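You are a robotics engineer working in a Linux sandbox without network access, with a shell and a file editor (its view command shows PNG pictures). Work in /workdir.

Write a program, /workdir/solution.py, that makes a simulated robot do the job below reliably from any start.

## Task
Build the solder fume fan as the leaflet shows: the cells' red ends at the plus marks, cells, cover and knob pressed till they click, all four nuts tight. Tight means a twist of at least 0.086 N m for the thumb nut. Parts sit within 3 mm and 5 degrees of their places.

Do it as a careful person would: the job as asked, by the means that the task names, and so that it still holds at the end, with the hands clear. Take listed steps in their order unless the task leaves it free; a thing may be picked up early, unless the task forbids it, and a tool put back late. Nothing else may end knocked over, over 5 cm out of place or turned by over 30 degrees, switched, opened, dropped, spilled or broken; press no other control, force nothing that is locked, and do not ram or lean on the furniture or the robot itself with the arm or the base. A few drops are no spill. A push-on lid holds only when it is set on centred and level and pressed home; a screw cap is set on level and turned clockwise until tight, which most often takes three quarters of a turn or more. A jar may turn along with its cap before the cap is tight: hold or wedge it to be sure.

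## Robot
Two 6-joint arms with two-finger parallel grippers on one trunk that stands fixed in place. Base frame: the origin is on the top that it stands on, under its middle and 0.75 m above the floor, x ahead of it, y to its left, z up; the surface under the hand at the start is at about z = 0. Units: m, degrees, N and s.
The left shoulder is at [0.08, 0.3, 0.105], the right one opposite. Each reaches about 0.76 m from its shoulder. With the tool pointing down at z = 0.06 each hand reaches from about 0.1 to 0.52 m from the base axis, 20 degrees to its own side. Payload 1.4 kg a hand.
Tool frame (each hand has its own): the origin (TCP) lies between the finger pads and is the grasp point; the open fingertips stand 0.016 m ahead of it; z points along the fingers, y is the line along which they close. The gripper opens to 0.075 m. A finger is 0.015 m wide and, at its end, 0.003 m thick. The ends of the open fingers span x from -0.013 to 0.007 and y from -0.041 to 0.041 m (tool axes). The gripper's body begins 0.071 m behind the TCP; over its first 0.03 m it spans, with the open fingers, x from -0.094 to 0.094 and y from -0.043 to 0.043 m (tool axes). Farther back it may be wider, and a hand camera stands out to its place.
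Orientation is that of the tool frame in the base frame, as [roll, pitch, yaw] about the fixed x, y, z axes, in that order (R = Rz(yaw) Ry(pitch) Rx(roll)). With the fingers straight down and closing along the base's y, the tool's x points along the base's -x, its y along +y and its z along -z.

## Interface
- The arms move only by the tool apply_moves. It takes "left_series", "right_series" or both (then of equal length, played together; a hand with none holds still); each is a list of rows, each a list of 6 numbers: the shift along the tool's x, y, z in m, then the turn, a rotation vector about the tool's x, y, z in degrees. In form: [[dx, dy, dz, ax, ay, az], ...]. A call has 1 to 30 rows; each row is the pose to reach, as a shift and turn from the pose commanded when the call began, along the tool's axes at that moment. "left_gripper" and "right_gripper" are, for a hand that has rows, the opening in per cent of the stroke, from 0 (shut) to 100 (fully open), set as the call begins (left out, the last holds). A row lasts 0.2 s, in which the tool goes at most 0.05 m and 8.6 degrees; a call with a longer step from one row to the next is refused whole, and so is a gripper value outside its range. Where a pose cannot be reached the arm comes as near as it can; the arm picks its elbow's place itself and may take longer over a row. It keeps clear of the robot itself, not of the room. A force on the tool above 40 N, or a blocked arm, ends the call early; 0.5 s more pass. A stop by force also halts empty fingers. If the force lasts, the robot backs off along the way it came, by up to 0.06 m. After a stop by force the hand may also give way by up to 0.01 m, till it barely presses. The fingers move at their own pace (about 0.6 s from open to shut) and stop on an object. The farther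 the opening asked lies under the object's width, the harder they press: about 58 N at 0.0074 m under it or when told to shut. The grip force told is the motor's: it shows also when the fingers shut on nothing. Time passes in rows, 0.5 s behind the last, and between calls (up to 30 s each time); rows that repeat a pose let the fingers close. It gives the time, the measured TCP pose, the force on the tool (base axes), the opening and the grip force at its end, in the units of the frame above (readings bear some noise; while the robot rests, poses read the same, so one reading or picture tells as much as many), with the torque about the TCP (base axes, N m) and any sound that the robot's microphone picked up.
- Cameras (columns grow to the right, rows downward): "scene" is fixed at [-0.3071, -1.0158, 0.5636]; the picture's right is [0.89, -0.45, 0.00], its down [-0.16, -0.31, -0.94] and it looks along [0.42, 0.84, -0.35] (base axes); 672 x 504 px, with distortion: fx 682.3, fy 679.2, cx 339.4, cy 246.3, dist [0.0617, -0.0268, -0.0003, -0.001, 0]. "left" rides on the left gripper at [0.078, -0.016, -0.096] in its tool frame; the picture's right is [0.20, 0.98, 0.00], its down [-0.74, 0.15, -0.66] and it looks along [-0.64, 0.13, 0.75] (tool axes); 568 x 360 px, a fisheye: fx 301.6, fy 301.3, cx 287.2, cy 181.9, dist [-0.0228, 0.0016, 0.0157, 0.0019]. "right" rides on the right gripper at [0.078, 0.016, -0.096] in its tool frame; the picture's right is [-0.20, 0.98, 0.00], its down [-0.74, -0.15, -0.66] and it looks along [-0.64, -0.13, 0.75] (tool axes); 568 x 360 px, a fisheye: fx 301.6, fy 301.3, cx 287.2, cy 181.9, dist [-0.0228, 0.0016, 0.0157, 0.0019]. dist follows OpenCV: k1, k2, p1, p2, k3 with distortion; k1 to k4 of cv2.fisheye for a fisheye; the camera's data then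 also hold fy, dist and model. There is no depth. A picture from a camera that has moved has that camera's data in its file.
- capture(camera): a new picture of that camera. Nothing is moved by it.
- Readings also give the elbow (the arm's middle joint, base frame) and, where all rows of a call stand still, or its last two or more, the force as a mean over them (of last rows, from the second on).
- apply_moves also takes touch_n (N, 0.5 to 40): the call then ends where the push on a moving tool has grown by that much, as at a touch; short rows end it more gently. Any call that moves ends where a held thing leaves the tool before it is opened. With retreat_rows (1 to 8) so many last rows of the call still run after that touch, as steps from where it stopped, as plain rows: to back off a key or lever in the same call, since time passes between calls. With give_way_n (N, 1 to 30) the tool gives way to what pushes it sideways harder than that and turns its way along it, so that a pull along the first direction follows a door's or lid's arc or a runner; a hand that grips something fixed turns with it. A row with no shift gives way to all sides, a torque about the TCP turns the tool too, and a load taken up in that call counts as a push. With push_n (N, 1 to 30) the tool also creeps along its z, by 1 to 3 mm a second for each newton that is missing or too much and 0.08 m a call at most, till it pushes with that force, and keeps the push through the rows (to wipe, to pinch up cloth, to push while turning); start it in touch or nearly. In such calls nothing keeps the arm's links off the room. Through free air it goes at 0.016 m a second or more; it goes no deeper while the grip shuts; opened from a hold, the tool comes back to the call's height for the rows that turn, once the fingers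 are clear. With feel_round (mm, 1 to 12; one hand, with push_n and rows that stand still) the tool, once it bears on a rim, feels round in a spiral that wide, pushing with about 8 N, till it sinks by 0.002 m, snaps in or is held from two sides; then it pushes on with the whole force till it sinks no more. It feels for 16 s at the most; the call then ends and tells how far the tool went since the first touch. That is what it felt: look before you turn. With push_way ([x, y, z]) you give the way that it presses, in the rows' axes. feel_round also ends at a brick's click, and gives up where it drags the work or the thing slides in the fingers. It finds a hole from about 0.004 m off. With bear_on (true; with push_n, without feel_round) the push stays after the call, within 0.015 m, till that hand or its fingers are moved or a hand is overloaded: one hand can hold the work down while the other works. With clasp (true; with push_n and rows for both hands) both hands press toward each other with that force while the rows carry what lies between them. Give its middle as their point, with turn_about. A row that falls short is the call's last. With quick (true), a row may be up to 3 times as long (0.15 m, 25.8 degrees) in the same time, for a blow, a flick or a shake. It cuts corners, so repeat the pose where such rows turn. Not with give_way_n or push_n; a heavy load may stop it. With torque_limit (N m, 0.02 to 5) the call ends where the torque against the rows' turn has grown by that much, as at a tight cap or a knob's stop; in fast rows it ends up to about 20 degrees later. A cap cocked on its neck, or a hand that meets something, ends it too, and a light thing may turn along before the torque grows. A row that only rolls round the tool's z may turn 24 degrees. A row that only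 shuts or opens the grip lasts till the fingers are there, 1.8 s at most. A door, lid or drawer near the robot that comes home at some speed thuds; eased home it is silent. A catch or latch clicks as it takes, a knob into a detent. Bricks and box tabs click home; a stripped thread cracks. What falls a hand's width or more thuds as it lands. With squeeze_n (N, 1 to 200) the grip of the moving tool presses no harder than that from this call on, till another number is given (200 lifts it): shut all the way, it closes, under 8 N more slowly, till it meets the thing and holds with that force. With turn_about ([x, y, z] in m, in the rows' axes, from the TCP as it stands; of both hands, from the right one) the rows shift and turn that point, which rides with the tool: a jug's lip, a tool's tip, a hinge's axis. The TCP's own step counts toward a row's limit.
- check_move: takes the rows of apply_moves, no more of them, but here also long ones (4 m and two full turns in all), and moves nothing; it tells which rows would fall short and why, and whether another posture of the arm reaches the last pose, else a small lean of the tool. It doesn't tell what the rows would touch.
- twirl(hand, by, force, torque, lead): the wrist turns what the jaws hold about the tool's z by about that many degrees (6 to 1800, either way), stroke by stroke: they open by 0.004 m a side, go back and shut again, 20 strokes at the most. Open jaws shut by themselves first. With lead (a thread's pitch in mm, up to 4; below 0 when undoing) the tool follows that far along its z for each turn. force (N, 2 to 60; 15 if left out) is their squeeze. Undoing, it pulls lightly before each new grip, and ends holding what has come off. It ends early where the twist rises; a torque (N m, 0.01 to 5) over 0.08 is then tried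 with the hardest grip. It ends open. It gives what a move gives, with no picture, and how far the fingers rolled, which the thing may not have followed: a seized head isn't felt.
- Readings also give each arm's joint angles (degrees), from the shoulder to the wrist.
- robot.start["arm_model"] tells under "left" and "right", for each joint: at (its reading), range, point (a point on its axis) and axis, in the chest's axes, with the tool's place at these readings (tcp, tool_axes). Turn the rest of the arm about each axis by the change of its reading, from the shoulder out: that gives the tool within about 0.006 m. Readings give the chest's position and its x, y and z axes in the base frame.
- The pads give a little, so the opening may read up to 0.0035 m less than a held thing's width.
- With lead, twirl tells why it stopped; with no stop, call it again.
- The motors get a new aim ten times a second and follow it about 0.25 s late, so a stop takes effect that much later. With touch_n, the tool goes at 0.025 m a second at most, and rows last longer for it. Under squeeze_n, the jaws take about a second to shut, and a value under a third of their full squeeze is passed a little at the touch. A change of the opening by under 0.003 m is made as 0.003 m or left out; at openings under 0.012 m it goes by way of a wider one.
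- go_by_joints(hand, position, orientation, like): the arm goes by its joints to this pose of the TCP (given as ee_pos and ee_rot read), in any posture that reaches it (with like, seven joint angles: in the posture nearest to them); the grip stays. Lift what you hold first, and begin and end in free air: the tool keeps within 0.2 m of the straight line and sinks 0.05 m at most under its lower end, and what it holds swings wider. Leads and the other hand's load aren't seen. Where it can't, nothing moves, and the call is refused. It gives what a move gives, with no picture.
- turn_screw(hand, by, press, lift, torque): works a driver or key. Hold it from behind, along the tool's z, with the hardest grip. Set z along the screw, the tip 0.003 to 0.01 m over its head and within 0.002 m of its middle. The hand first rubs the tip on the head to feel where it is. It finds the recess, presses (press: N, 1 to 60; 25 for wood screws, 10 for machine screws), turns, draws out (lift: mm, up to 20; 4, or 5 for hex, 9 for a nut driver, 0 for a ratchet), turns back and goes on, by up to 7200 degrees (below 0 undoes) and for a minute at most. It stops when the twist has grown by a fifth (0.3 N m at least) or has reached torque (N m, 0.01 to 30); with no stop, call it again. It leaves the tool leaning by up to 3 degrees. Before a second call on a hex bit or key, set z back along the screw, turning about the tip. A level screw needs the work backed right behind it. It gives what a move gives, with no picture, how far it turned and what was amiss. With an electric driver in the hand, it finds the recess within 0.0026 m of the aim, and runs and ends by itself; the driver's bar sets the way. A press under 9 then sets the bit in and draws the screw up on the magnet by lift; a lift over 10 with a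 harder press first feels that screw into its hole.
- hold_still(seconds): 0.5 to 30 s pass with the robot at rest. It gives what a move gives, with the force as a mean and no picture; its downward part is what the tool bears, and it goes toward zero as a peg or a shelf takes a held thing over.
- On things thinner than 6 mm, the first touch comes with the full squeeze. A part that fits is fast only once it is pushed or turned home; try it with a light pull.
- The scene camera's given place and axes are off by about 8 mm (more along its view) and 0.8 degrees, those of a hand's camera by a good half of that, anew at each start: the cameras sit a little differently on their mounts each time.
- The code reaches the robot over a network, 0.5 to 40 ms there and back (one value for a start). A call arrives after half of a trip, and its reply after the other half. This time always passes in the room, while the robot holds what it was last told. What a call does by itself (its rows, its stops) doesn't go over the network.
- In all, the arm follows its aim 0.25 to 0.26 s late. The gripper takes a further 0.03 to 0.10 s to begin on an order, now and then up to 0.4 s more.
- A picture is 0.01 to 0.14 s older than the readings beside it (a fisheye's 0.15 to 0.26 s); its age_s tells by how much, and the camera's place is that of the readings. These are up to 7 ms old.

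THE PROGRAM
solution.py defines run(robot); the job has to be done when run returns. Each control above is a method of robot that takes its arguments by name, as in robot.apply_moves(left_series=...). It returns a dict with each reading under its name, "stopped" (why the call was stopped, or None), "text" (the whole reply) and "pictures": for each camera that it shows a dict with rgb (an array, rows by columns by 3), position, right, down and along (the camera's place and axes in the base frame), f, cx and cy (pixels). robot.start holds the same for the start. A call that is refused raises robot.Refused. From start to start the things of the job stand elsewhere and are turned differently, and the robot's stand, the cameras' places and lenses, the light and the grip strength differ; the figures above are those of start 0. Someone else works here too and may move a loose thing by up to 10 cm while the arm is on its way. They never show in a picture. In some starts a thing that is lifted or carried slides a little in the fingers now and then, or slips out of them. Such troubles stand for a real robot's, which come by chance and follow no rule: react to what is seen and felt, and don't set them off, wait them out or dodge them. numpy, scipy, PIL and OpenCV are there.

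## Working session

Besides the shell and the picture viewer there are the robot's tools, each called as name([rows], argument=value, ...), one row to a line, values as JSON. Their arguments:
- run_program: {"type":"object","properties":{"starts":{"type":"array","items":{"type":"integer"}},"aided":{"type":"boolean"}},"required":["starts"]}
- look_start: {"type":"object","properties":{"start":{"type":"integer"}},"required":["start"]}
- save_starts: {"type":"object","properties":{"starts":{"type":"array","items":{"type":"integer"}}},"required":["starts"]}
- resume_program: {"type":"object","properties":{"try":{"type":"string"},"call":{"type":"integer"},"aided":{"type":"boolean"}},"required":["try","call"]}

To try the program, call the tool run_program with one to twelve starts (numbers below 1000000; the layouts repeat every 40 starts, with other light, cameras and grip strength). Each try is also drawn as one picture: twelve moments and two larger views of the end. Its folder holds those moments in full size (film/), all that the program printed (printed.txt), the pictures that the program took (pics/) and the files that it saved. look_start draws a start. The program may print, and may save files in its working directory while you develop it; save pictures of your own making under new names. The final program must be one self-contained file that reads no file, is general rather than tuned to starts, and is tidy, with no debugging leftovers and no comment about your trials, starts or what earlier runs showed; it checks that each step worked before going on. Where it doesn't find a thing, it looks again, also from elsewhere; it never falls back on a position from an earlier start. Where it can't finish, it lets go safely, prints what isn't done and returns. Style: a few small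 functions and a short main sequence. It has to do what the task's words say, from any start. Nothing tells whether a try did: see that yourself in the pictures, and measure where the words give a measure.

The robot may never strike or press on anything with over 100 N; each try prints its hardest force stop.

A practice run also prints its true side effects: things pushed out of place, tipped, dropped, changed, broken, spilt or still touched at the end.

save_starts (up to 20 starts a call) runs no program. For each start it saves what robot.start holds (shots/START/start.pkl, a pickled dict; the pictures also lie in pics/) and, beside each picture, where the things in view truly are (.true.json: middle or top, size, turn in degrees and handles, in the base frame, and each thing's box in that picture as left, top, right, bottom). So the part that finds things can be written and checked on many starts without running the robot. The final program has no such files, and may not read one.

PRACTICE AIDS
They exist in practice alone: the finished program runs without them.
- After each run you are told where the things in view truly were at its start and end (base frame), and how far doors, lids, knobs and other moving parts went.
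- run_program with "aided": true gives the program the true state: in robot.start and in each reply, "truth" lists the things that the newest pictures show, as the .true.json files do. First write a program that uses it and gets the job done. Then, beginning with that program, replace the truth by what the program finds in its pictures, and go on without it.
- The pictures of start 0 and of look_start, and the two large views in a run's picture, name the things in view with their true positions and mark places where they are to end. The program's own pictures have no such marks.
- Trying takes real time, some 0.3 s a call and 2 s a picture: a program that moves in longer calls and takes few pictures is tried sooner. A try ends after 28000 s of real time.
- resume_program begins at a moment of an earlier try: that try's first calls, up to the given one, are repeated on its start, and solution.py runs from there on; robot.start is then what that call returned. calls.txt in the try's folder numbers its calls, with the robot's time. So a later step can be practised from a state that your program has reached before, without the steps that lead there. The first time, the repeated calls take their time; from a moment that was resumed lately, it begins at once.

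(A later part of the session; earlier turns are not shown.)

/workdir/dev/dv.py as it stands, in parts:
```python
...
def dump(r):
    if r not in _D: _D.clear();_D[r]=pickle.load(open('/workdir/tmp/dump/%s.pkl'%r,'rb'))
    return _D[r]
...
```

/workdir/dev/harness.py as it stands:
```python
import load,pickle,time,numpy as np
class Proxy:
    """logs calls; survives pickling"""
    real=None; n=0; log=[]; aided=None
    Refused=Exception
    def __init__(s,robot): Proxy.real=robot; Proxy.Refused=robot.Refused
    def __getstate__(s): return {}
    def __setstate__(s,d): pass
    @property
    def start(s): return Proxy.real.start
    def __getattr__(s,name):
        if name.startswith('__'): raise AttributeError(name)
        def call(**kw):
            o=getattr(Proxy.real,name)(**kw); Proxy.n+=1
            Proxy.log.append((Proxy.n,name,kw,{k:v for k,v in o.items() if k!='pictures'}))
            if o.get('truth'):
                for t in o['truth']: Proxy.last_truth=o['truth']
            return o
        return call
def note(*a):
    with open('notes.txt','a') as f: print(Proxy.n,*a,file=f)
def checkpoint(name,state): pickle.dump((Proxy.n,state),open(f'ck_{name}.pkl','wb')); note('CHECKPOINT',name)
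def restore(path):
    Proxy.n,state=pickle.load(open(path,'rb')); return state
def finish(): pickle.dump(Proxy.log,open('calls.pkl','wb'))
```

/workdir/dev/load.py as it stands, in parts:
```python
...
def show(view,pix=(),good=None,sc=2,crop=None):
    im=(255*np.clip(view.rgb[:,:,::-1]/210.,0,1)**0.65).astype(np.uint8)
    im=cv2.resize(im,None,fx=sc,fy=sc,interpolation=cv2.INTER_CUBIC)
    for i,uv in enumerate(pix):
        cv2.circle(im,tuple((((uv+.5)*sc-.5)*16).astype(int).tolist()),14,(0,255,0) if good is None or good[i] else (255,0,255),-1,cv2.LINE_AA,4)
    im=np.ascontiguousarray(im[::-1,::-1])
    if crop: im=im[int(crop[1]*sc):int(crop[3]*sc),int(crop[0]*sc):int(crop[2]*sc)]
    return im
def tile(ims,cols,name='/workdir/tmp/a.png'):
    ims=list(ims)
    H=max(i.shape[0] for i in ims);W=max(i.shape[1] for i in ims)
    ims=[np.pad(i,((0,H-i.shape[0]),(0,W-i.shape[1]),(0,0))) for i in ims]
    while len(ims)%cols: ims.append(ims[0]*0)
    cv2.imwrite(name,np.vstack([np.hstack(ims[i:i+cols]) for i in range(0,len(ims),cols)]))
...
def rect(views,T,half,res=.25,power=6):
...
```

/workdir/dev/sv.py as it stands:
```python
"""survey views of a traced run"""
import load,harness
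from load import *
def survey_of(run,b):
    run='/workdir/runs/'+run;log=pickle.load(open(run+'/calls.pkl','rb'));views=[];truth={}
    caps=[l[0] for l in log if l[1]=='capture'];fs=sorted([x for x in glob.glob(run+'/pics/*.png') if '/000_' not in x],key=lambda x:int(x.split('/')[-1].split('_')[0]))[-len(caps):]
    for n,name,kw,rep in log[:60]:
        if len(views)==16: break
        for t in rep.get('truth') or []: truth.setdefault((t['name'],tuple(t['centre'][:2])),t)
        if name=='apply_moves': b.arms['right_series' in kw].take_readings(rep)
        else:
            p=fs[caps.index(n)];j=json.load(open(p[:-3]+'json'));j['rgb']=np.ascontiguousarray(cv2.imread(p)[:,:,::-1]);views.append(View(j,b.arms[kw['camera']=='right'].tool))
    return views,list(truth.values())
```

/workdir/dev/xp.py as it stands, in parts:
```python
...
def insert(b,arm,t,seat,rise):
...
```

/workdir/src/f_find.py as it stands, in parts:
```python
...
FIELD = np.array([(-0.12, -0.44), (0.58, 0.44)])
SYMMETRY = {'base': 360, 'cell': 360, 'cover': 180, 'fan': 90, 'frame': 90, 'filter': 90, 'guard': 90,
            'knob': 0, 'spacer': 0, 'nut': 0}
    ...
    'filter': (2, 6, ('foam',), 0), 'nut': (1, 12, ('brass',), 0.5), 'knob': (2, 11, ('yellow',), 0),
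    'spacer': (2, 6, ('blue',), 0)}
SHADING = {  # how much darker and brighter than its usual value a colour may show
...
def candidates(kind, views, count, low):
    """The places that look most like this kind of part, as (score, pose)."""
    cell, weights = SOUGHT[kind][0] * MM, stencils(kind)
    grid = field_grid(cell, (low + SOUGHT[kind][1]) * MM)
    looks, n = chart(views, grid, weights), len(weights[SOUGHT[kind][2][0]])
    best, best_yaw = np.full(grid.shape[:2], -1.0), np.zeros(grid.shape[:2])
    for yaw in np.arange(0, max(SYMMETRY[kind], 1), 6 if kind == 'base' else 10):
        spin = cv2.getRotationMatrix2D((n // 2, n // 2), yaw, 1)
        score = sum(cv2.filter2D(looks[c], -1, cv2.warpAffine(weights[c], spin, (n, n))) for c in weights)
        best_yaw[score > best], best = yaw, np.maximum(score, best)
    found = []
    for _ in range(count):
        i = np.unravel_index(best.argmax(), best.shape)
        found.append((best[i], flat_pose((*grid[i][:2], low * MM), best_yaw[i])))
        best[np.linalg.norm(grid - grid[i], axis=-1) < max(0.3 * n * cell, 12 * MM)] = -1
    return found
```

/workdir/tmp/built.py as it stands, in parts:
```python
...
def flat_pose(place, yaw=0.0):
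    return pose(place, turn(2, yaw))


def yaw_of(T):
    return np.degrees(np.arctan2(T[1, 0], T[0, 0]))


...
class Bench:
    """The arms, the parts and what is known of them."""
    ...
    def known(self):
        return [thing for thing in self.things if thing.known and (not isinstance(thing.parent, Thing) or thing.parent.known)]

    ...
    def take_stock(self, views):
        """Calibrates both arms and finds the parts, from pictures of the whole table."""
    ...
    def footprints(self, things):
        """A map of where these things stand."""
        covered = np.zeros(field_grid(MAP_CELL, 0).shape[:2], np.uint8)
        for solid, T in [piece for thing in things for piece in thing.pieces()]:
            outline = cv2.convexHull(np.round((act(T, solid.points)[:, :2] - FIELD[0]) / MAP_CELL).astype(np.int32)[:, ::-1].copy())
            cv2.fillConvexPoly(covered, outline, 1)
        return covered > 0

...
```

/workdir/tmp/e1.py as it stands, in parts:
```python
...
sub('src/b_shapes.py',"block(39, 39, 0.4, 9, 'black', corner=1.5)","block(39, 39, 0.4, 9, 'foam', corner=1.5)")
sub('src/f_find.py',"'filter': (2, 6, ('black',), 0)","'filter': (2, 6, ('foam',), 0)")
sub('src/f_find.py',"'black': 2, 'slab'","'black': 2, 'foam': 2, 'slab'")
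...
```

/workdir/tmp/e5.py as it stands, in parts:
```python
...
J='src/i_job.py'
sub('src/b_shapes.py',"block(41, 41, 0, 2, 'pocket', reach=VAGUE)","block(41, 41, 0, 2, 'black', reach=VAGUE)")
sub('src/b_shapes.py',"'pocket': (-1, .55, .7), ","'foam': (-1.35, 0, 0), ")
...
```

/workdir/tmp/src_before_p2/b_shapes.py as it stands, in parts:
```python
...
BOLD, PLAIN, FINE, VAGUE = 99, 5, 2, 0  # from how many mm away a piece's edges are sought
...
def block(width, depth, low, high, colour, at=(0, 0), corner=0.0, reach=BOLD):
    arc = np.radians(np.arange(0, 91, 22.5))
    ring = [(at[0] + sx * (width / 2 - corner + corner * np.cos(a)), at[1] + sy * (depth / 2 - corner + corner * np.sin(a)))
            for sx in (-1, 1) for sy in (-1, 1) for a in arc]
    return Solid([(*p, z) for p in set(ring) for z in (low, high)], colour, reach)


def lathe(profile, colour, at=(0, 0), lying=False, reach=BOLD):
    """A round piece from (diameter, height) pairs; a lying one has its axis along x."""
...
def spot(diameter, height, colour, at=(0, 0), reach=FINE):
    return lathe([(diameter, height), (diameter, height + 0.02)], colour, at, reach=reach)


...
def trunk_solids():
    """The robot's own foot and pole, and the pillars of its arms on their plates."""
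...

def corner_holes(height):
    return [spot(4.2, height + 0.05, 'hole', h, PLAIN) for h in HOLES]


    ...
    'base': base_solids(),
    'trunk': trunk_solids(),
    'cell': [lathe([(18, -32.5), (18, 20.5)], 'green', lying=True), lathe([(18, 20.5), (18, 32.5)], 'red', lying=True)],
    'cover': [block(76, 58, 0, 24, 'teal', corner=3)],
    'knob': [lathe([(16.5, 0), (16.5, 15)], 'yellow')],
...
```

```bash
cd /workdir; cat dev/t_corner2.py; cat > dev/t_map.py <<'E'
from load import *
import harness
ims=[]
for r,k in (('032_start23',15),('032_start27',1),('032_start19',8),('031_start3',8)):
    n,bench,steps=pickle.load(open(f'/workdir/runs/{r}/ck_{k}.pkl','rb'))
    im=cv2.cvtColor((255*(1-np.clip(bench.clutter,0,1))).astype(np.uint8),cv2.COLOR_GRAY2BGR)
    im[bench.footprints(bench.known())]=(0,160,255);im[bench.seen<0.05]=(255,150,150)
    ims.append(cv2.resize(im[::-1,::-1],None,fx=2.1,fy=2.1,interpolation=cv2.INTER_NEAREST))
tile(ims,2)
E
cd dev; python t_map.py
```

```text
from load import *
class R: pass
b,views=pickle.load(open('/workdir/tmp/s23.pkl','rb'));O=Obstacles([b.trunk]);SOLIDS['case']=[block(161,230,0,50,'black',(266.5,412))]
c=Thing(b.belief,'case');c.put(None,pose(),np.zeros(6));C=Obstacles([c])
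def tilted(kind,place,heading,lean,side,dx=0):
    return pose(place)@pose((0,0,(GRIPS[kind][1]+.08*abs(lean)+.1*abs(side))*MM),turn(2,heading)@turn(0,side)@turn(1,180-lean))@pose((dx,0,-FINGER_TIP*MM))
kind,place='nut',(.1215,.3217,0);print(b.trunk.T[:3,3]*1e3,[a.tool.foot.T[:3,3]*1e3 for a in b.arms])
for arm in b.arms:
  for side in (0,10,20,30):
    R=[]
    for heading in range(-180,180,10):
        for lean in range(-40,61,5):
          for sg in {side,-side}:
            T=tilted(kind,place,heading,lean,sg);q=arm.tool.angles_for(T)
            if arm.tool.room(q)<2: continue
            g=(GRIPS[kind][0]+8)*MM;c=O.clearances(arm,T,g)
            if c.min()<-.006: continue
            cc=C.clearances(arm,T,g)[:-1].min(initial=.05);R.append((min(c.min(),cc,.02),heading,lean,sg,c[:-1].min(initial=.05)*1e3,c[-1]*1e3,cc*1e3,q))
    for r in sorted(R,key=lambda r:-r[0])[:5]: print(arm.side,'clear %.1f head %d lean %d side %d trunk %.1f ctl %.1f case %.1f'%(r[0]*1e3,*r[1:7]),r[7].round(),'cost %.1f'%Planner(b,b.things[-5]).cost(arm,tilted(kind,place,*r[1:4]),g,.012))
```

View /workdir/tmp/a.png

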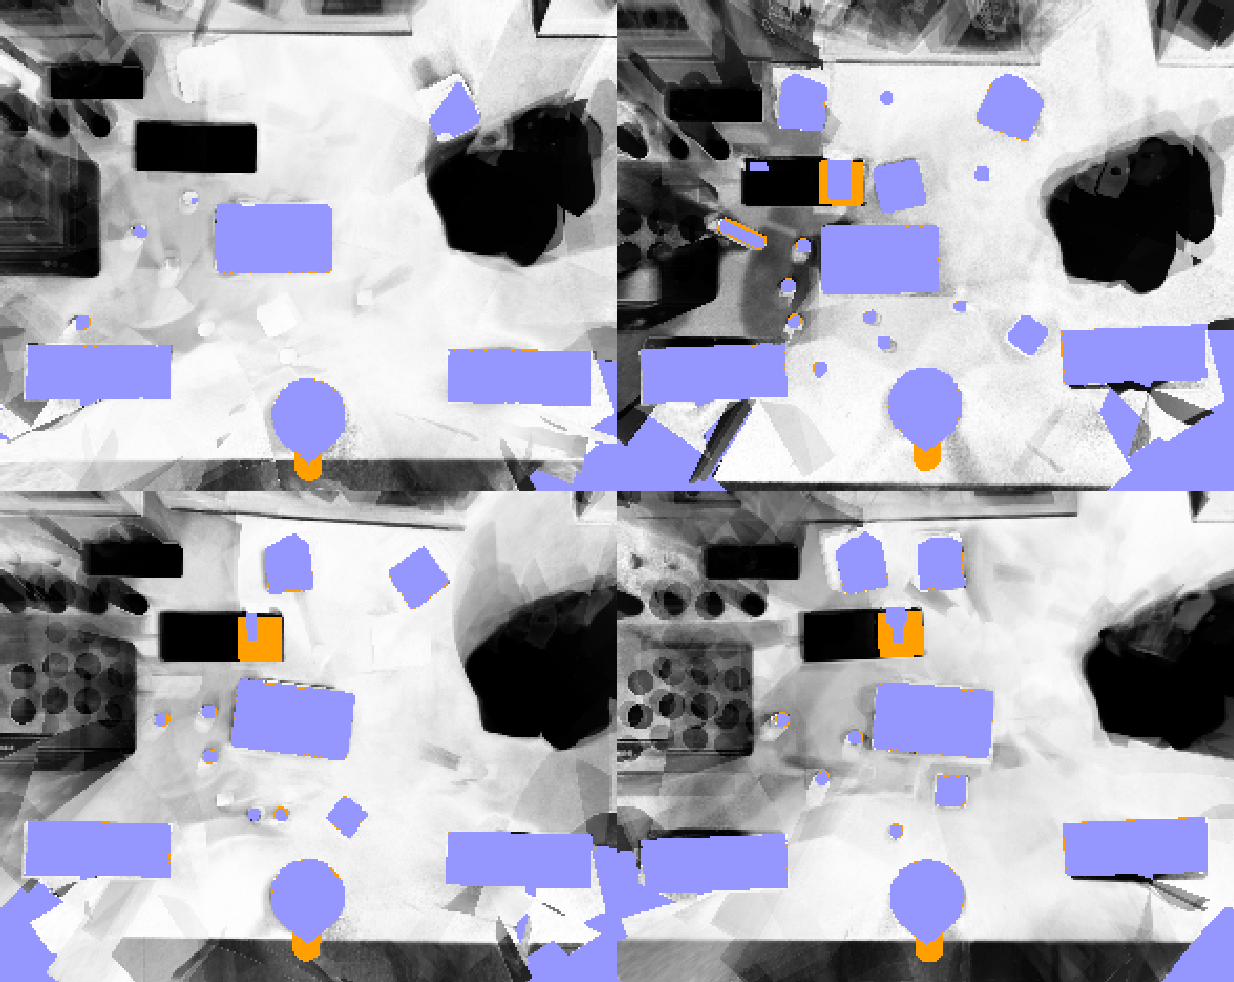

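```bash
cd /workdir; cat > dev/t_map.py <<'E'
from load import *
import harness
ims=[]
for r in sorted(glob.glob('/workdir/runs/03[12]_*')):
    n,bench,steps=pickle.load(open(f'{r}/ck_0.pkl','rb'))
    c=bench.clutter
    b=cv2.morphologyEx(cv2.morphologyEx(c,cv2.MORPH_CLOSE,np.ones((4,4))),cv2.MORPH_OPEN,np.ones((27,27)))
    im=cv2.cvtColor((255*(1-np.clip(c,0,1))).astype(np.uint8),cv2.COLOR_GRAY2BGR)
    im[...,2]=np.maximum(im[...,2],255*np.clip((b-.35)/.2,0,1))
    im[bench.footprints(bench.known())]=(0,200,0)
    im=cv2.resize(im[::-1,::-1],None,fx=1.08,fy=1.08,interpolation=cv2.INTER_NEAREST);cv2.putText(im,r[-7:],(4,16),0,.5,(255,0,0),2);ims.append(im)
tile(ims,4)
E
cd dev; python t_map.py
```

```text
(no output)
```

View /workdir/tmp/a.png

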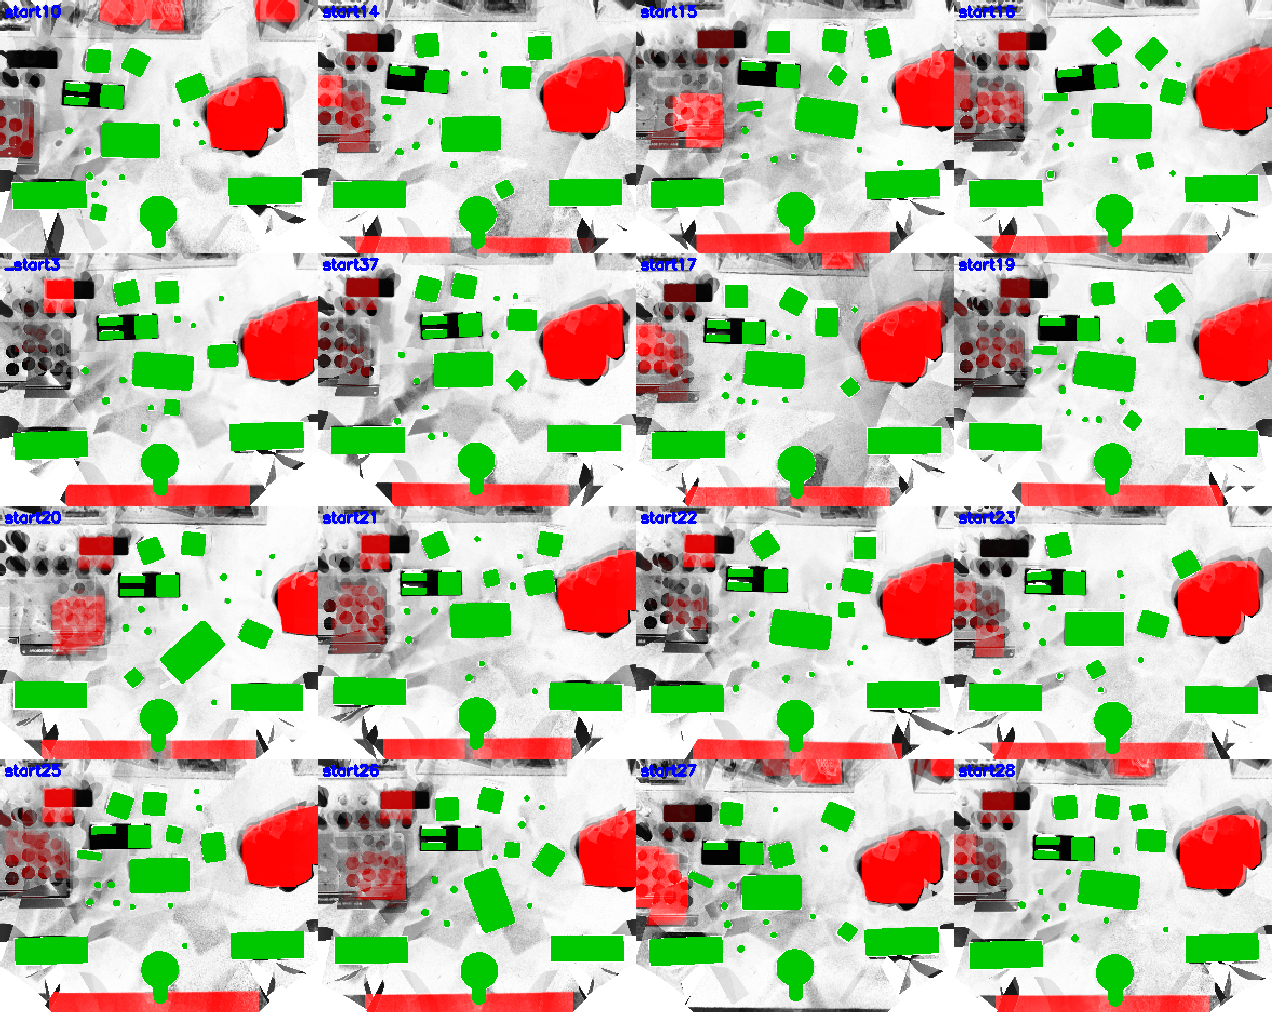

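```bash
cd /workdir; cat dev/rp.py dev/t_stock2.py; python - <<'E'
import json,glob
for s in range(0,40,1):
    for f in glob.glob(f'/workdir/shots/{s}/pics/*.true.json'):
        T=[t for t in json.load(open(f))['things'] if 'case' in t['name']]
        if T: print(s,T[0]);break
E
```

```text
"""rp.py run...: replays a run with its own snapshot and dumps the state before each look to tmp/dump/RUN.pkl"""
import sys,os,subprocess
if len(sys.argv)>2:
    import multiprocessing.pool as mp
    mp.ThreadPool(2).map(lambda r:subprocess.run([sys.executable,__file__,r]),sys.argv[1:]);sys.exit()
RUN='/workdir/runs/'+sys.argv[1];os.environ['SRC']=open(RUN+'/src.txt').read()
import load,tr
from load import *
from harness import Proxy
log=pickle.load(open(RUN+'/calls.pkl','rb'))
caps=[l[0] for l in log if l[1]=='capture']
fs=sorted([x for x in glob.glob(RUN+'/pics/*.png') if '/000_' not in x],key=lambda x:int(x.split('/')[-1].split('_')[0]))[-len(caps):]
def picture(n):
    p=fs[caps.index(n)];j=json.load(open(p[:-3]+'json'));j['rgb']=np.ascontiguousarray(cv2.imread(p)[:,:,::-1]);return j
class Done(BaseException): pass
class Replay:
    Refused=KeyError;start=pickle.load(open(RUN+'/start.pkl','rb'))
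    def next(s,name):
        if Proxy.n>=len(log): raise Done
        l=log[Proxy.n];assert l[1]==name,(l[:2],name);return dict(l[3])
    def apply_moves(s,**k): return s.next('apply_moves')
    def capture(s,camera):
        o=s.next('capture');o['pictures']={camera:picture(Proxy.n+1)};return o
dumps={}
def state(bench):
    v,bench.view=bench.view,None;c,e=bench.clutter,bench.seen;bench.clutter=bench.seen=None;s=pickle.dumps(bench);bench.view,bench.clutter,bench.seen=v,c,e;return s
def before(bench,arm,doubts):
    fr=[f for f,_ in tr.callers() if f.f_code.co_name not in('require','sight','<listcomp>')][0];n=Proxy.n+1
    dumps[n]=dict(bench=state(bench),side=arm.side,doubts={bench.things.index(t):v for t,v in doubts.items()},where=fr.f_code.co_name,kinds=[t.kind for t in doubts],pic=fs[caps.index(n)],truth=log[n-1][3].get('truth'))
tr.OUT[0]='/dev/null';tr.wrap(Bench,'sight',before=before);load.print=lambda *a:0
P=Proxy(Replay());cks=sorted(pickle.load(open(f,'rb'))[0:1]+(f,) for f in glob.glob(RUN+'/ck_*.pkl'))
for k,(n,f) in enumerate(cks):
    Proxy.n,bench,steps=pickle.load(open(f,'rb'))
    try: carry_out(bench,steps[int(os.path.basename(f)[3:-4].rstrip('b'))],steps)
    except (Done,Setback): pass
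    except AssertionError as e: print(RUN,f,'diverged',e)
os.makedirs('/workdir/tmp/dump',exist_ok=True);pickle.dump(dumps,open('/workdir/tmp/dump/%s.pkl'%sys.argv[1],'wb'));print(RUN,len(dumps))
from sv import *
def one(run):
    st=pickle.load(open('/workdir/runs/%s/start.pkl'%run,'rb'));R=type('R',(),dict(start=st));b=Bench(R);views,tr=survey_of(run,b);t0=time.process_time()
    tr=truth_of(int(run.split('start')[1]),[t for t in tr])
    try: b.take_stock(views)
    except Setback as e: return f'{run} {e}'
    tb=[t for t in tr if kind_of(t)=='base'][0];W=true_pose(tb)@inverse(b.base.T);un=[];err=[]
    for t in b.things[2:]:
        if not t.known: un.append('MISSING '+t.kind);continue
        d=[np.linalg.norm((W@t.T-true_pose(x))[:3,3]) for x in tr if kind_of(x)==t.kind]
        if d and min(d)<.03: err.append((round(min(d)*1e3,1),t.kind))
        elif t.kind!='knob': un.append(f'?{t.kind}{t.T[:2,3]}')
    return '%s %.0fs far %.3f %s %s'%(run,time.process_time()-t0,b.far,max(err),un)
import multiprocessing as mp
cv2.setNumThreads(1)
with mp.Pool(2) as p:
    for r in p.imap(one,sys.argv[1:]): print(r,flush=True)
```

```bash
cd /workdir; cat dev/sv.py; cat > dev/t_sv.py <<'E'
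"""stores bench+views after take_stock for some runs"""
from sv import *
def one(run):
    st=pickle.load(open('/workdir/runs/%s/start.pkl'%run,'rb'));R=type('R',(),dict(start=st));b=Bench(R);views,tr=survey_of(run,b)
    b.take_stock(views)
    for a in b.arms: a.robot=None
    for v in views: v.__dict__.pop('colours',None);v.rgb=v.rgb.astype(np.float16)
    pickle.dump((b,views,tr),open(f'/workdir/tmp/sv/{run}.pkl','wb'));return run
import multiprocessing as mp
cv2.setNumThreads(1);os.makedirs('/workdir/tmp/sv',exist_ok=True)
with mp.Pool(2) as p:
    for r in p.imap(one,sys.argv[1:]): print(r,flush=True)
E
cd dev; time python t_sv.py $(cd ../runs; ls -d 031_* 032_*); df -h /workdir | tail -1
```

```text
"""survey views of a traced run"""
import load,harness
from load import *
def survey_of(run,b):
    run='/workdir/runs/'+run;log=pickle.load(open(run+'/calls.pkl','rb'));views=[];truth={}
    caps=[l[0] for l in log if l[1]=='capture'];fs=sorted([x for x in glob.glob(run+'/pics/*.png') if '/000_' not in x],key=lambda x:int(x.split('/')[-1].split('_')[0]))[-len(caps):]
    for n,name,kw,rep in log[:60]:
        if len(views)==16: break
        for t in rep.get('truth') or []: truth.setdefault((t['name'],tuple(t['centre'][:2])),t)
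        if name=='apply_moves': b.arms['right_series' in kw].take_readings(rep)
        else:
            p=fs[caps.index(n)];j=json.load(open(p[:-3]+'json'));j['rgb']=np.ascontiguousarray(cv2.imread(p)[:,:,::-1]);views.append(View(j,b.arms[kw['camera']=='right'].tool))
    return views,list(truth.values())
031_start10
031_start14
031_start15
031_start16
031_start3
031_start37
032_start17
032_start19
032_start20
032_start21
032_start22
032_start23
032_start25
032_start26
032_start27
032_start28
/dev/vda        252G   11G   71G  13% /
real	4m36.802s
user	8m51.107s
sys	0m10.690s
```

```bash
cd /workdir/dev; cat > t_case.py <<'E'
from load import *
def ld(r):
    b,views,tr=pickle.load(open(f'/workdir/tmp/sv/{r}.pkl','rb'))
    for v in views: v.rgb=v.rgb.astype(np.float32)
    return b,views,tr
if __name__=='__main__':
    for f in sorted(glob.glob('/workdir/tmp/sv/*.pkl')):
        b,views,tr=ld(os.path.basename(f)[:-4]);print(f[-12:],[(t['centre'],t['yaw'],t.get('size')) for t in tr if 'case' in t['name']][:1],b.trunk.T[:2,3]*1e3,b.far)
    b,views,tr=ld('032_start20');c=[t for t in tr if 'case' in t['name']][0];print(c)
    ims=[rect(views,flat_pose((*c['centre'][:2],z),-90),140,.45) for z in (.048,.052)]
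    ims+=[show(views[k],sc=1.1) for k in (0,7)]
    tile(ims,2)
E
python t_case.py
```

```text
_start10.pkl [] [-14.03   2.75] 0.44772008201677915
_start14.pkl [] [-15.28  -1.64] 0.4921273458200181
_start15.pkl [] [-2.14 -2.32] 0.5057676994526887
_start16.pkl [] [-9.11 -2.99] 0.5073332715875468
1_start3.pkl [] [ 1.31 -1.8 ] 0.5058354084004524
_start37.pkl [] [4.06 2.17] 0.5239501233562237
_start17.pkl [] [-5.44 -4.34] 0.4912966703199187
_start19.pkl [] [2.44 1.39] 0.5015461143816701
_start20.pkl [] [-6.19  1.61] 0.5085350127633175
_start21.pkl [] [-0.55  0.12] 0.5111451321335169
_start22.pkl [] [-8.26 -0.84] 0.5132927932263515
_start23.pkl [] [-12.94   0.62] 0.5080927309573963
_start25.pkl [] [-3.14 -2.43] 0.49833129762395717
_start26.pkl [] [-6.59 -5.85] 0.5026289795411703
_start27.pkl [] [2.27 0.12] 0.46281628836583466
_start28.pkl [] [-12.13  -4.63] 0.4817609674577765Traceback (most recent call last):
  File "/workdir/dev/t_case.py", line 9, in <module>
    b,views,tr=ld('032_start20');c=[t for t in tr if 'case' in t['name']][0];print(c)
                                   ~~~~~~~~~~~~~~~~~~~~~~~~~~~~~~~~~~~~~~^^^
IndexError: list index out of range
```

View /workdir/tmp/a.png

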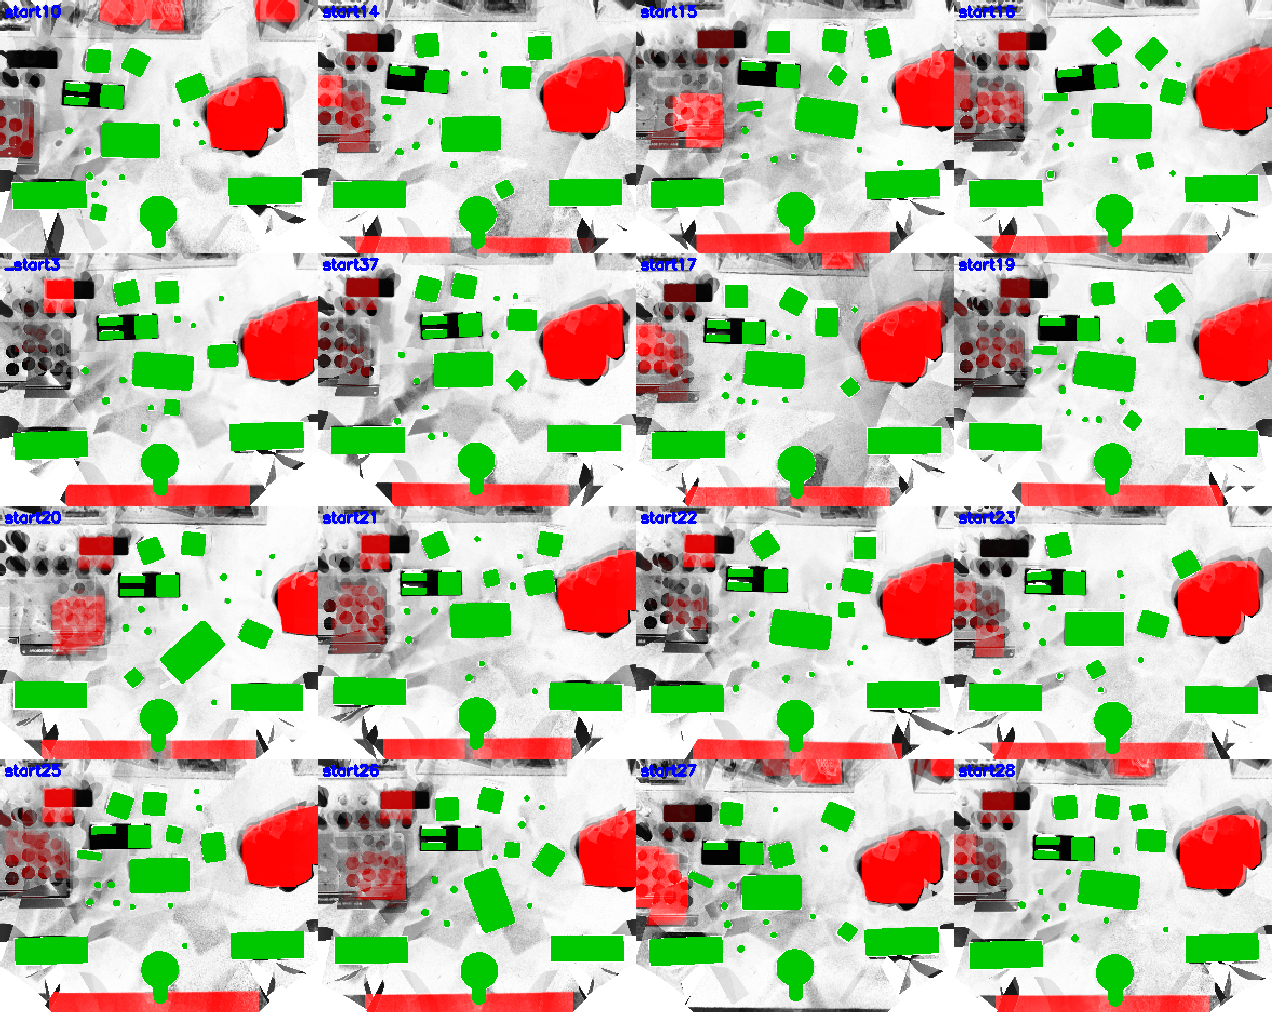

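```bash
cd /workdir/dev; cat > t_case.py <<'E'
from load import *
def ld(r):
    b,views,tr=pickle.load(open(f'/workdir/tmp/sv/{r}.pkl','rb'))
    for v in views: v.rgb=v.rgb.astype(np.float32)
    return b,views,tr
if __name__=='__main__':
    b,views,tr=ld('032_start20')
    ims=[rect(views[:8],flat_pose((.275,.29,z),-90),140,.45) for z in (.047,.051)]
    ims+=[show(views[k],sc=1.1) for k in (0,7)]
    tile(ims,2)
E
python t_case.py
```

```text
(no output)
```

View /workdir/tmp/a.png

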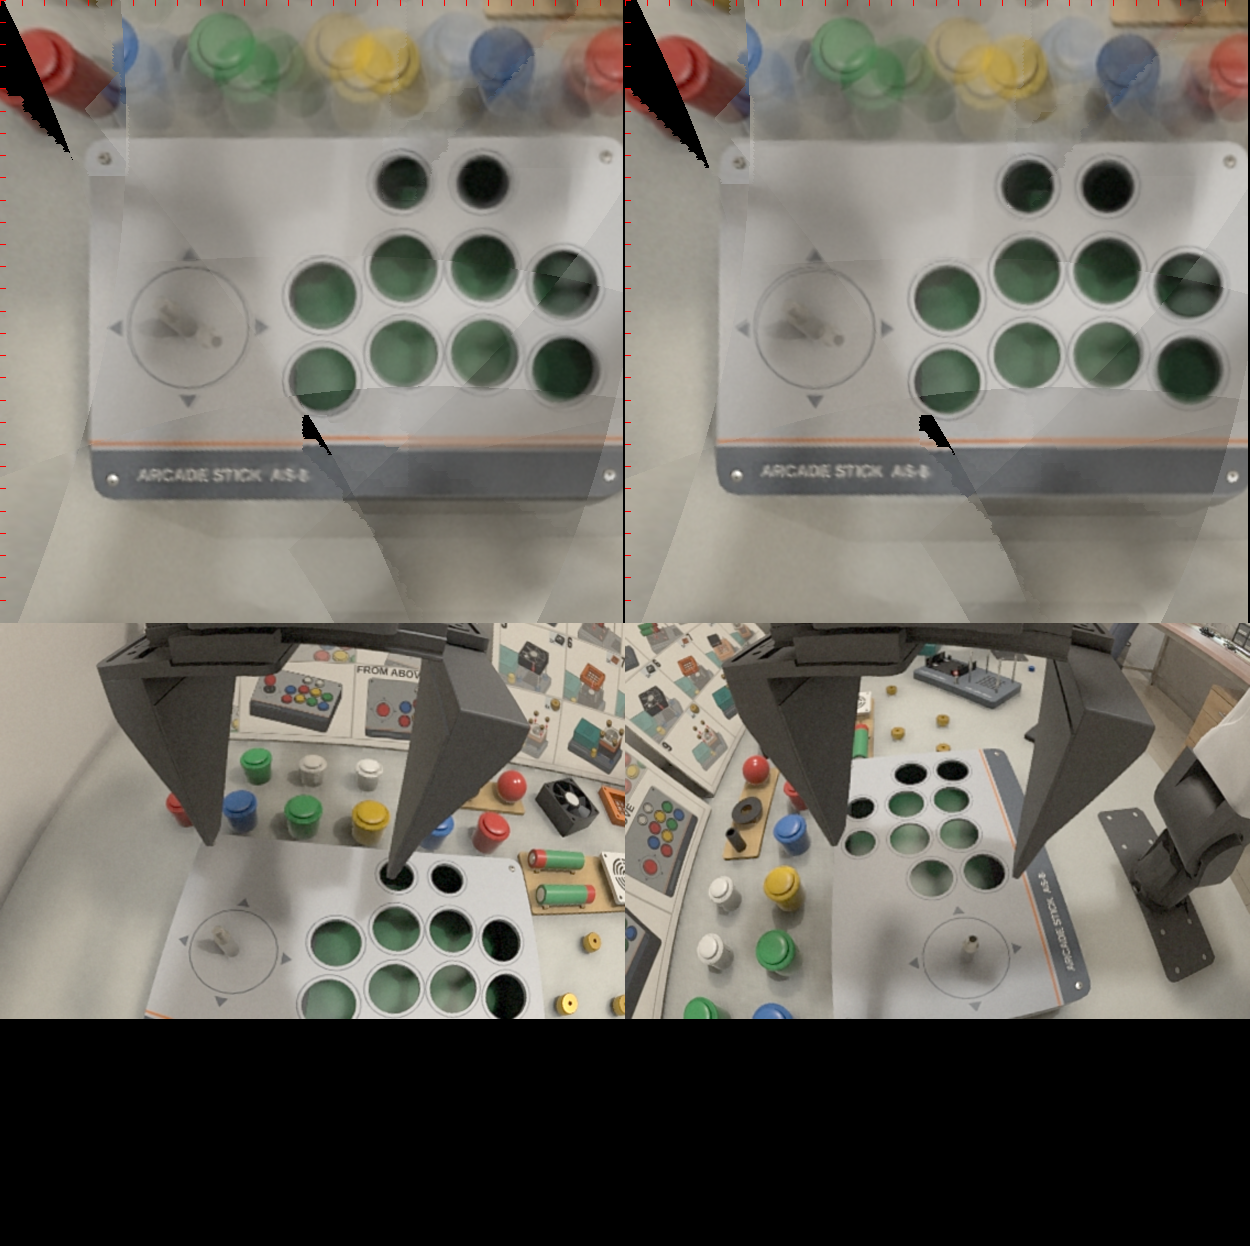

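```bash
cd /workdir; python - <<'E'
import cv2,numpy as np,glob,json
fs=sorted(glob.glob('runs/033_start70/pics/*_right.png')+glob.glob('runs/033_start70/pics/*_left.png'))
P=np.array([.375,-.28,.005]);out=[]
for f in fs:
    j=json.load(open(f[:-3]+'json'));e=np.array(j['position']);d=P-e
    p=np.array([d@j['right'],d@j['down'],d@j['along']]);r=np.hypot(*p[:2]);a=np.arctan2(r,p[2]);uv=p[:2]/r*a*j['f']+(j['cx'],j['cy'])
    if 5<uv[0]<563 and 5<uv[1]<355:
        im=cv2.imread(f).astype(float);c=cv2.getRectSubPix(im.astype(np.float32),(70,70),tuple(map(float,uv)));blue=(np.log((c[...,0]+4)/(c[...,2]+4))>.45)&(c[...,0]>c[...,1]*1.15)
        el=np.degrees(np.arcsin(-d[2]/np.linalg.norm(d)))
        if el<50: out.append((round(np.degrees(np.arctan2(-d[1],-d[0]))),round(el),round(np.linalg.norm(d),2),int(blue.sum()),f.split('/')[-1]))
for o in sorted(out): print(o)
ims=[cv2.resize((255*np.clip(cv2.imread(f'runs/033_start70/pics/{n}.png')/200.,0,1)**.6).astype(np.uint8)[::-1,::-1],None,fx=1.1,fy=1.1) for n in ('110_right','106_right','028_right','290_right')]
cv2.imwrite('tmp/a.png',np.vstack([np.hstack(ims[:2]),np.hstack(ims[2:])]))
E
```

```text
(-180, 50, np.float64(0.33), 0, '395_right.png')
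(91, 15, np.float64(0.52), 0, '049_left.png')
(91, 17, np.float64(0.53), 0, '047_left.png')
(93, 28, np.float64(0.49), 21, '384_left.png')
(95, 20, np.float64(0.72), 0, '428_left.png')
(95, 27, np.float64(0.5), 0, '319_left.png')
(95, 27, np.float64(0.51), 0, '018_left.png')
(96, 19, np.float64(0.73), 0, '020_left.png')
(96, 20, np.float64(0.72), 0, '335_left.png')
(96, 31, np.float64(0.2), 289, '108_right.png')
(96, 31, np.float64(0.2), 312, '110_right.png')
(96, 36, np.float64(0.21), 249, '106_right.png')
(96, 40, np.float64(0.22), 202, '103_right.png')
(97, 26, np.float64(0.51), 0, '271_left.png')
(98, 19, np.float64(0.72), 0, '287_left.png')
(104, 25, np.float64(0.53), 7, '425_left.png')
(110, 12, np.float64(0.51), 10, '221_right.png')
(110, 12, np.float64(0.51), 12, '225_right.png')
(110, 13, np.float64(0.52), 11, '219_right.png')
(110, 14, np.float64(0.52), 5, '217_right.png')
(110, 17, np.float64(0.52), 6, '215_right.png')
(111, 23, np.float64(0.64), 0, '400_left.png')
(112, 23, np.float64(0.65), 0, '013_left.png')
(113, 23, np.float64(0.64), 0, '314_left.png')
(113, 24, np.float64(0.55), 0, '410_left.png')
(114, 23, np.float64(0.64), 0, '261_left.png')
(114, 24, np.float64(0.57), 0, '015_left.png')
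(115, 24, np.float64(0.57), 0, '301_left.png')
(116, 24, np.float64(0.57), 0, '247_left.png')
(120, 29, np.float64(0.43), 0, '414_left.png')
(120, 30, np.float64(0.36), 0, '098_left.png')
(120, 30, np.float64(0.43), 0, '008_left.png')
(121, 24, np.float64(0.34), 0, '089_left.png')
(121, 28, np.float64(0.35), 0, '087_left.png')
(121, 37, np.float64(0.26), 0, '133_right.png')
(122, 30, np.float64(0.42), 0, '333_left.png')
(123, 31, np.float64(0.41), 0, '284_left.png')
(125, 23, np.float64(0.36), 0, '061_left.png')
(125, 26, np.float64(0.36), 0, '059_left.png')
(125, 30, np.float64(0.38), 0, '071_left.png')
(126, 34, np.float64(0.38), 0, '268_right.png')
(127, 26, np.float64(0.32), 0, '146_right.png')
(127, 29, np.float64(0.33), 0, '144_right.png')
(127, 33, np.float64(0.34), 0, '156_right.png')
(128, 35, np.float64(0.37), 0, '030_right.png')
(128, 35, np.float64(0.37), 0, '345_right.png')
(130, 37, np.float64(0.35), 0, '397_right.png')
(132, 27, np.float64(0.47), 0, '369_left.png')
(146, 37, np.float64(0.4), 0, '258_right.png')
(148, 37, np.float64(0.4), 0, '032_right.png')
(148, 37, np.float64(0.4), 0, '338_right.png')
(152, 38, np.float64(0.39), 0, '406_right.png')
(176, 47, np.float64(0.35), 0, '250_right.png')
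(177, 48, np.float64(0.34), 0, '324_right.png')
(178, 48, np.float64(0.34), 0, '035_right.png')
```

View /workdir/tmp/a.png

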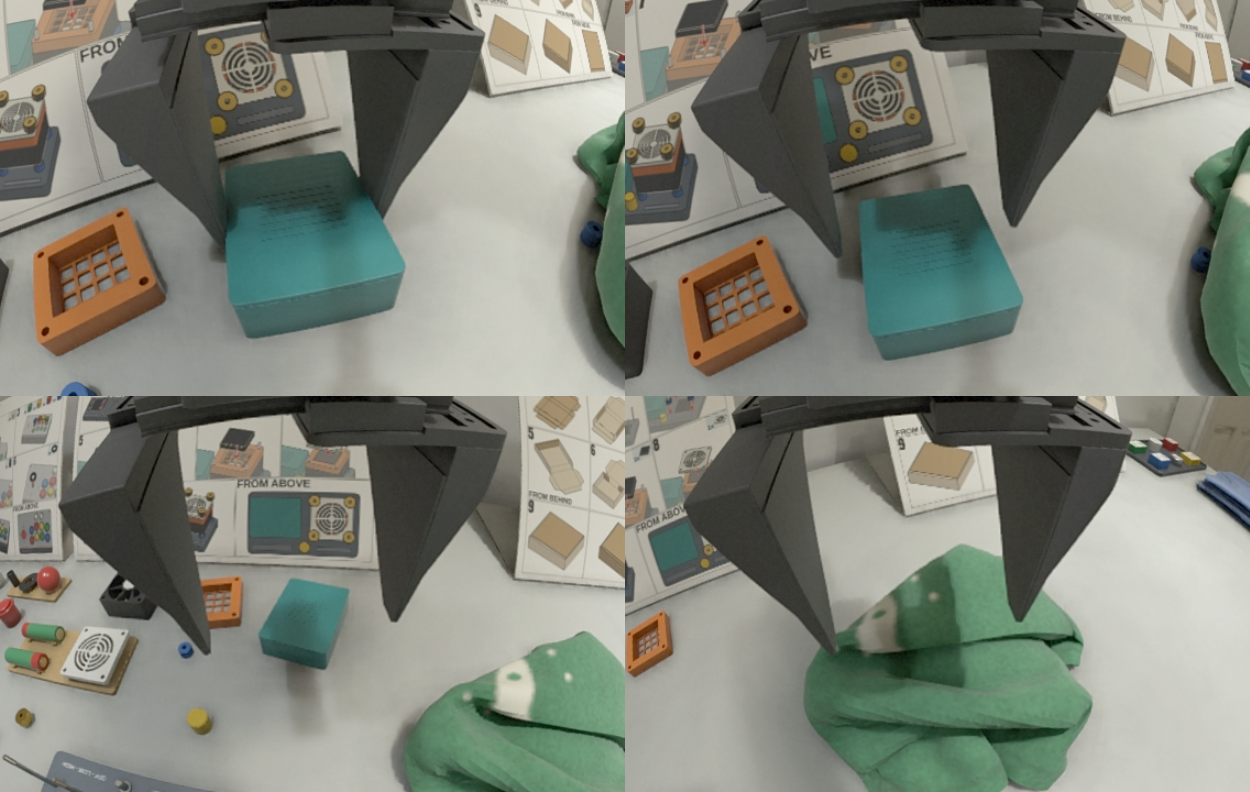

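```bash
cd /workdir; cat dev/ed.py; python - <<'E'
import sys;sys.path.insert(0,'dev')
def sub(f,a,b):
    p='/workdir/src/'+f;s=open(p).read();assert s.count(a)==1,(f,a,s.count(a));open(p,'w').write(s.replace(a,b))
sub('b_shapes.py','''def corner_holes(height):''','''def case_solids():
    """The arcade stick case that shares the table. Its top looks like the table, so it is told by its holes."""
    holes = [(24, (44, y)) for y in (37, 73)] + [(30, (x - row, y)) for x, y in ((0, 0), (6, 36), (6, 73), (-6, 109)) for row in (0, 38)]
    return [block(160, 240, 0, 50, 'steel', (-15, 92), 10, VAGUE), lathe([(9, 50), (9, 84)], 'steel', (-19, 168), reach=VAGUE),
            *(spot(diameter, 50.05, 'hole', at, VAGUE) for diameter, at in holes)]


def corner_holes(height):''')
sub('b_shapes.py',"""    'trunk': trunk_solids(),
""","""    'trunk': trunk_solids(),
    'case': case_solids(),
""")
sub('f_find.py',"SYMMETRY = {'base': 360,","SYMMETRY = {'base': 360, 'case': 360,")
sub('f_find.py',"""    'spacer': (2, 6, ('blue',), 0)}""","""    'spacer': (2, 6, ('blue',), 0), 'case': (3, 50, ('steel',), 1)}""")
sub('f_find.py',"6 if kind == 'base' else 10)","{'base': 6, 'case': 2}.get(kind, 10))")
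E
cd dev; cat > t_case2.py <<'E'
from t_case import *
ims=[]
for f in sorted(glob.glob('/workdir/tmp/sv/*.pkl')):
    b,views,tr=ld(os.path.basename(f)[:-4]);t0=time.process_time();C=candidates('case',views,2,0);T=C[0][1]
    print(f[-12:],'%.2f %.2f'%(C[0][0],C[1][0]),(T[:2,3]*1e3).round(),yaw_of(T).round(),'%.1fs'%(time.process_time()-t0))
    Tc=T@flat_pose((-.015,.092,.05),-90);im=rect(views[:8],Tc,140,.9);cv2.rectangle(im,(int(20/.9),int(60/.9)),(int(260/.9),int(220/.9)),(0,0,255),1);ims.append(im[40:-40])
tile(ims,4)
E
python t_case2.py
```

```text
def sub(path,a,b,n=1):
    path='/workdir/'+path
    s=open(path).read(); assert s.count(a)>=1,(path,a); assert n==0 or s.count(a)==n,(path,a,s.count(a)); open(path,'w').write(s.replace(a,b))
def cut(path,start,end,new):
    path='/workdir/'+path
    s=open(path).read(); assert s.count(start)==1,(start,s.count(start)); a=s.index(start); b=s.index(end,a+1) if end else len(s); open(path,'w').write(s[:a]+new+s[b:])
_start10.pkl 0.45 0.21 [234. 376.] 0.0 1.6s
_start14.pkl 0.76 0.22 [279. 322.] 0.0 1.5s
_start15.pkl 0.75 0.38 [288. 223.] 0.0 1.4s
_start16.pkl 0.80 0.40 [282. 271.] 0.0 1.4s
1_start3.pkl 0.81 0.38 [297. 271.] 0.0 1.5s
_start37.pkl 0.73 0.22 [303. 322.] 0.0 1.5s
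_start17.pkl 0.81 0.24 [288. 319.] 0.0 1.4s
_start19.pkl 0.82 0.41 [300. 271.] 0.0 1.4s
_start20.pkl 0.85 0.41 [288. 175.] 0.0 1.4s
_start21.pkl 0.76 0.37 [291. 274.] 0.0 1.4s
_start22.pkl 0.77 0.39 [294. 265.] 0.0 1.4s
_start23.pkl 0.74 0.21 [282. 325.] 0.0 1.4s
_start25.pkl 0.76 0.38 [288. 274.] 0.0 1.4s
_start26.pkl 0.77 0.39 [285. 220.] 0.0 1.4s
_start27.pkl 0.79 0.24 [249. 322.] 0.0 1.4s
_start28.pkl 0.77 0.23 [282. 319.] 0.0 1.4s
```

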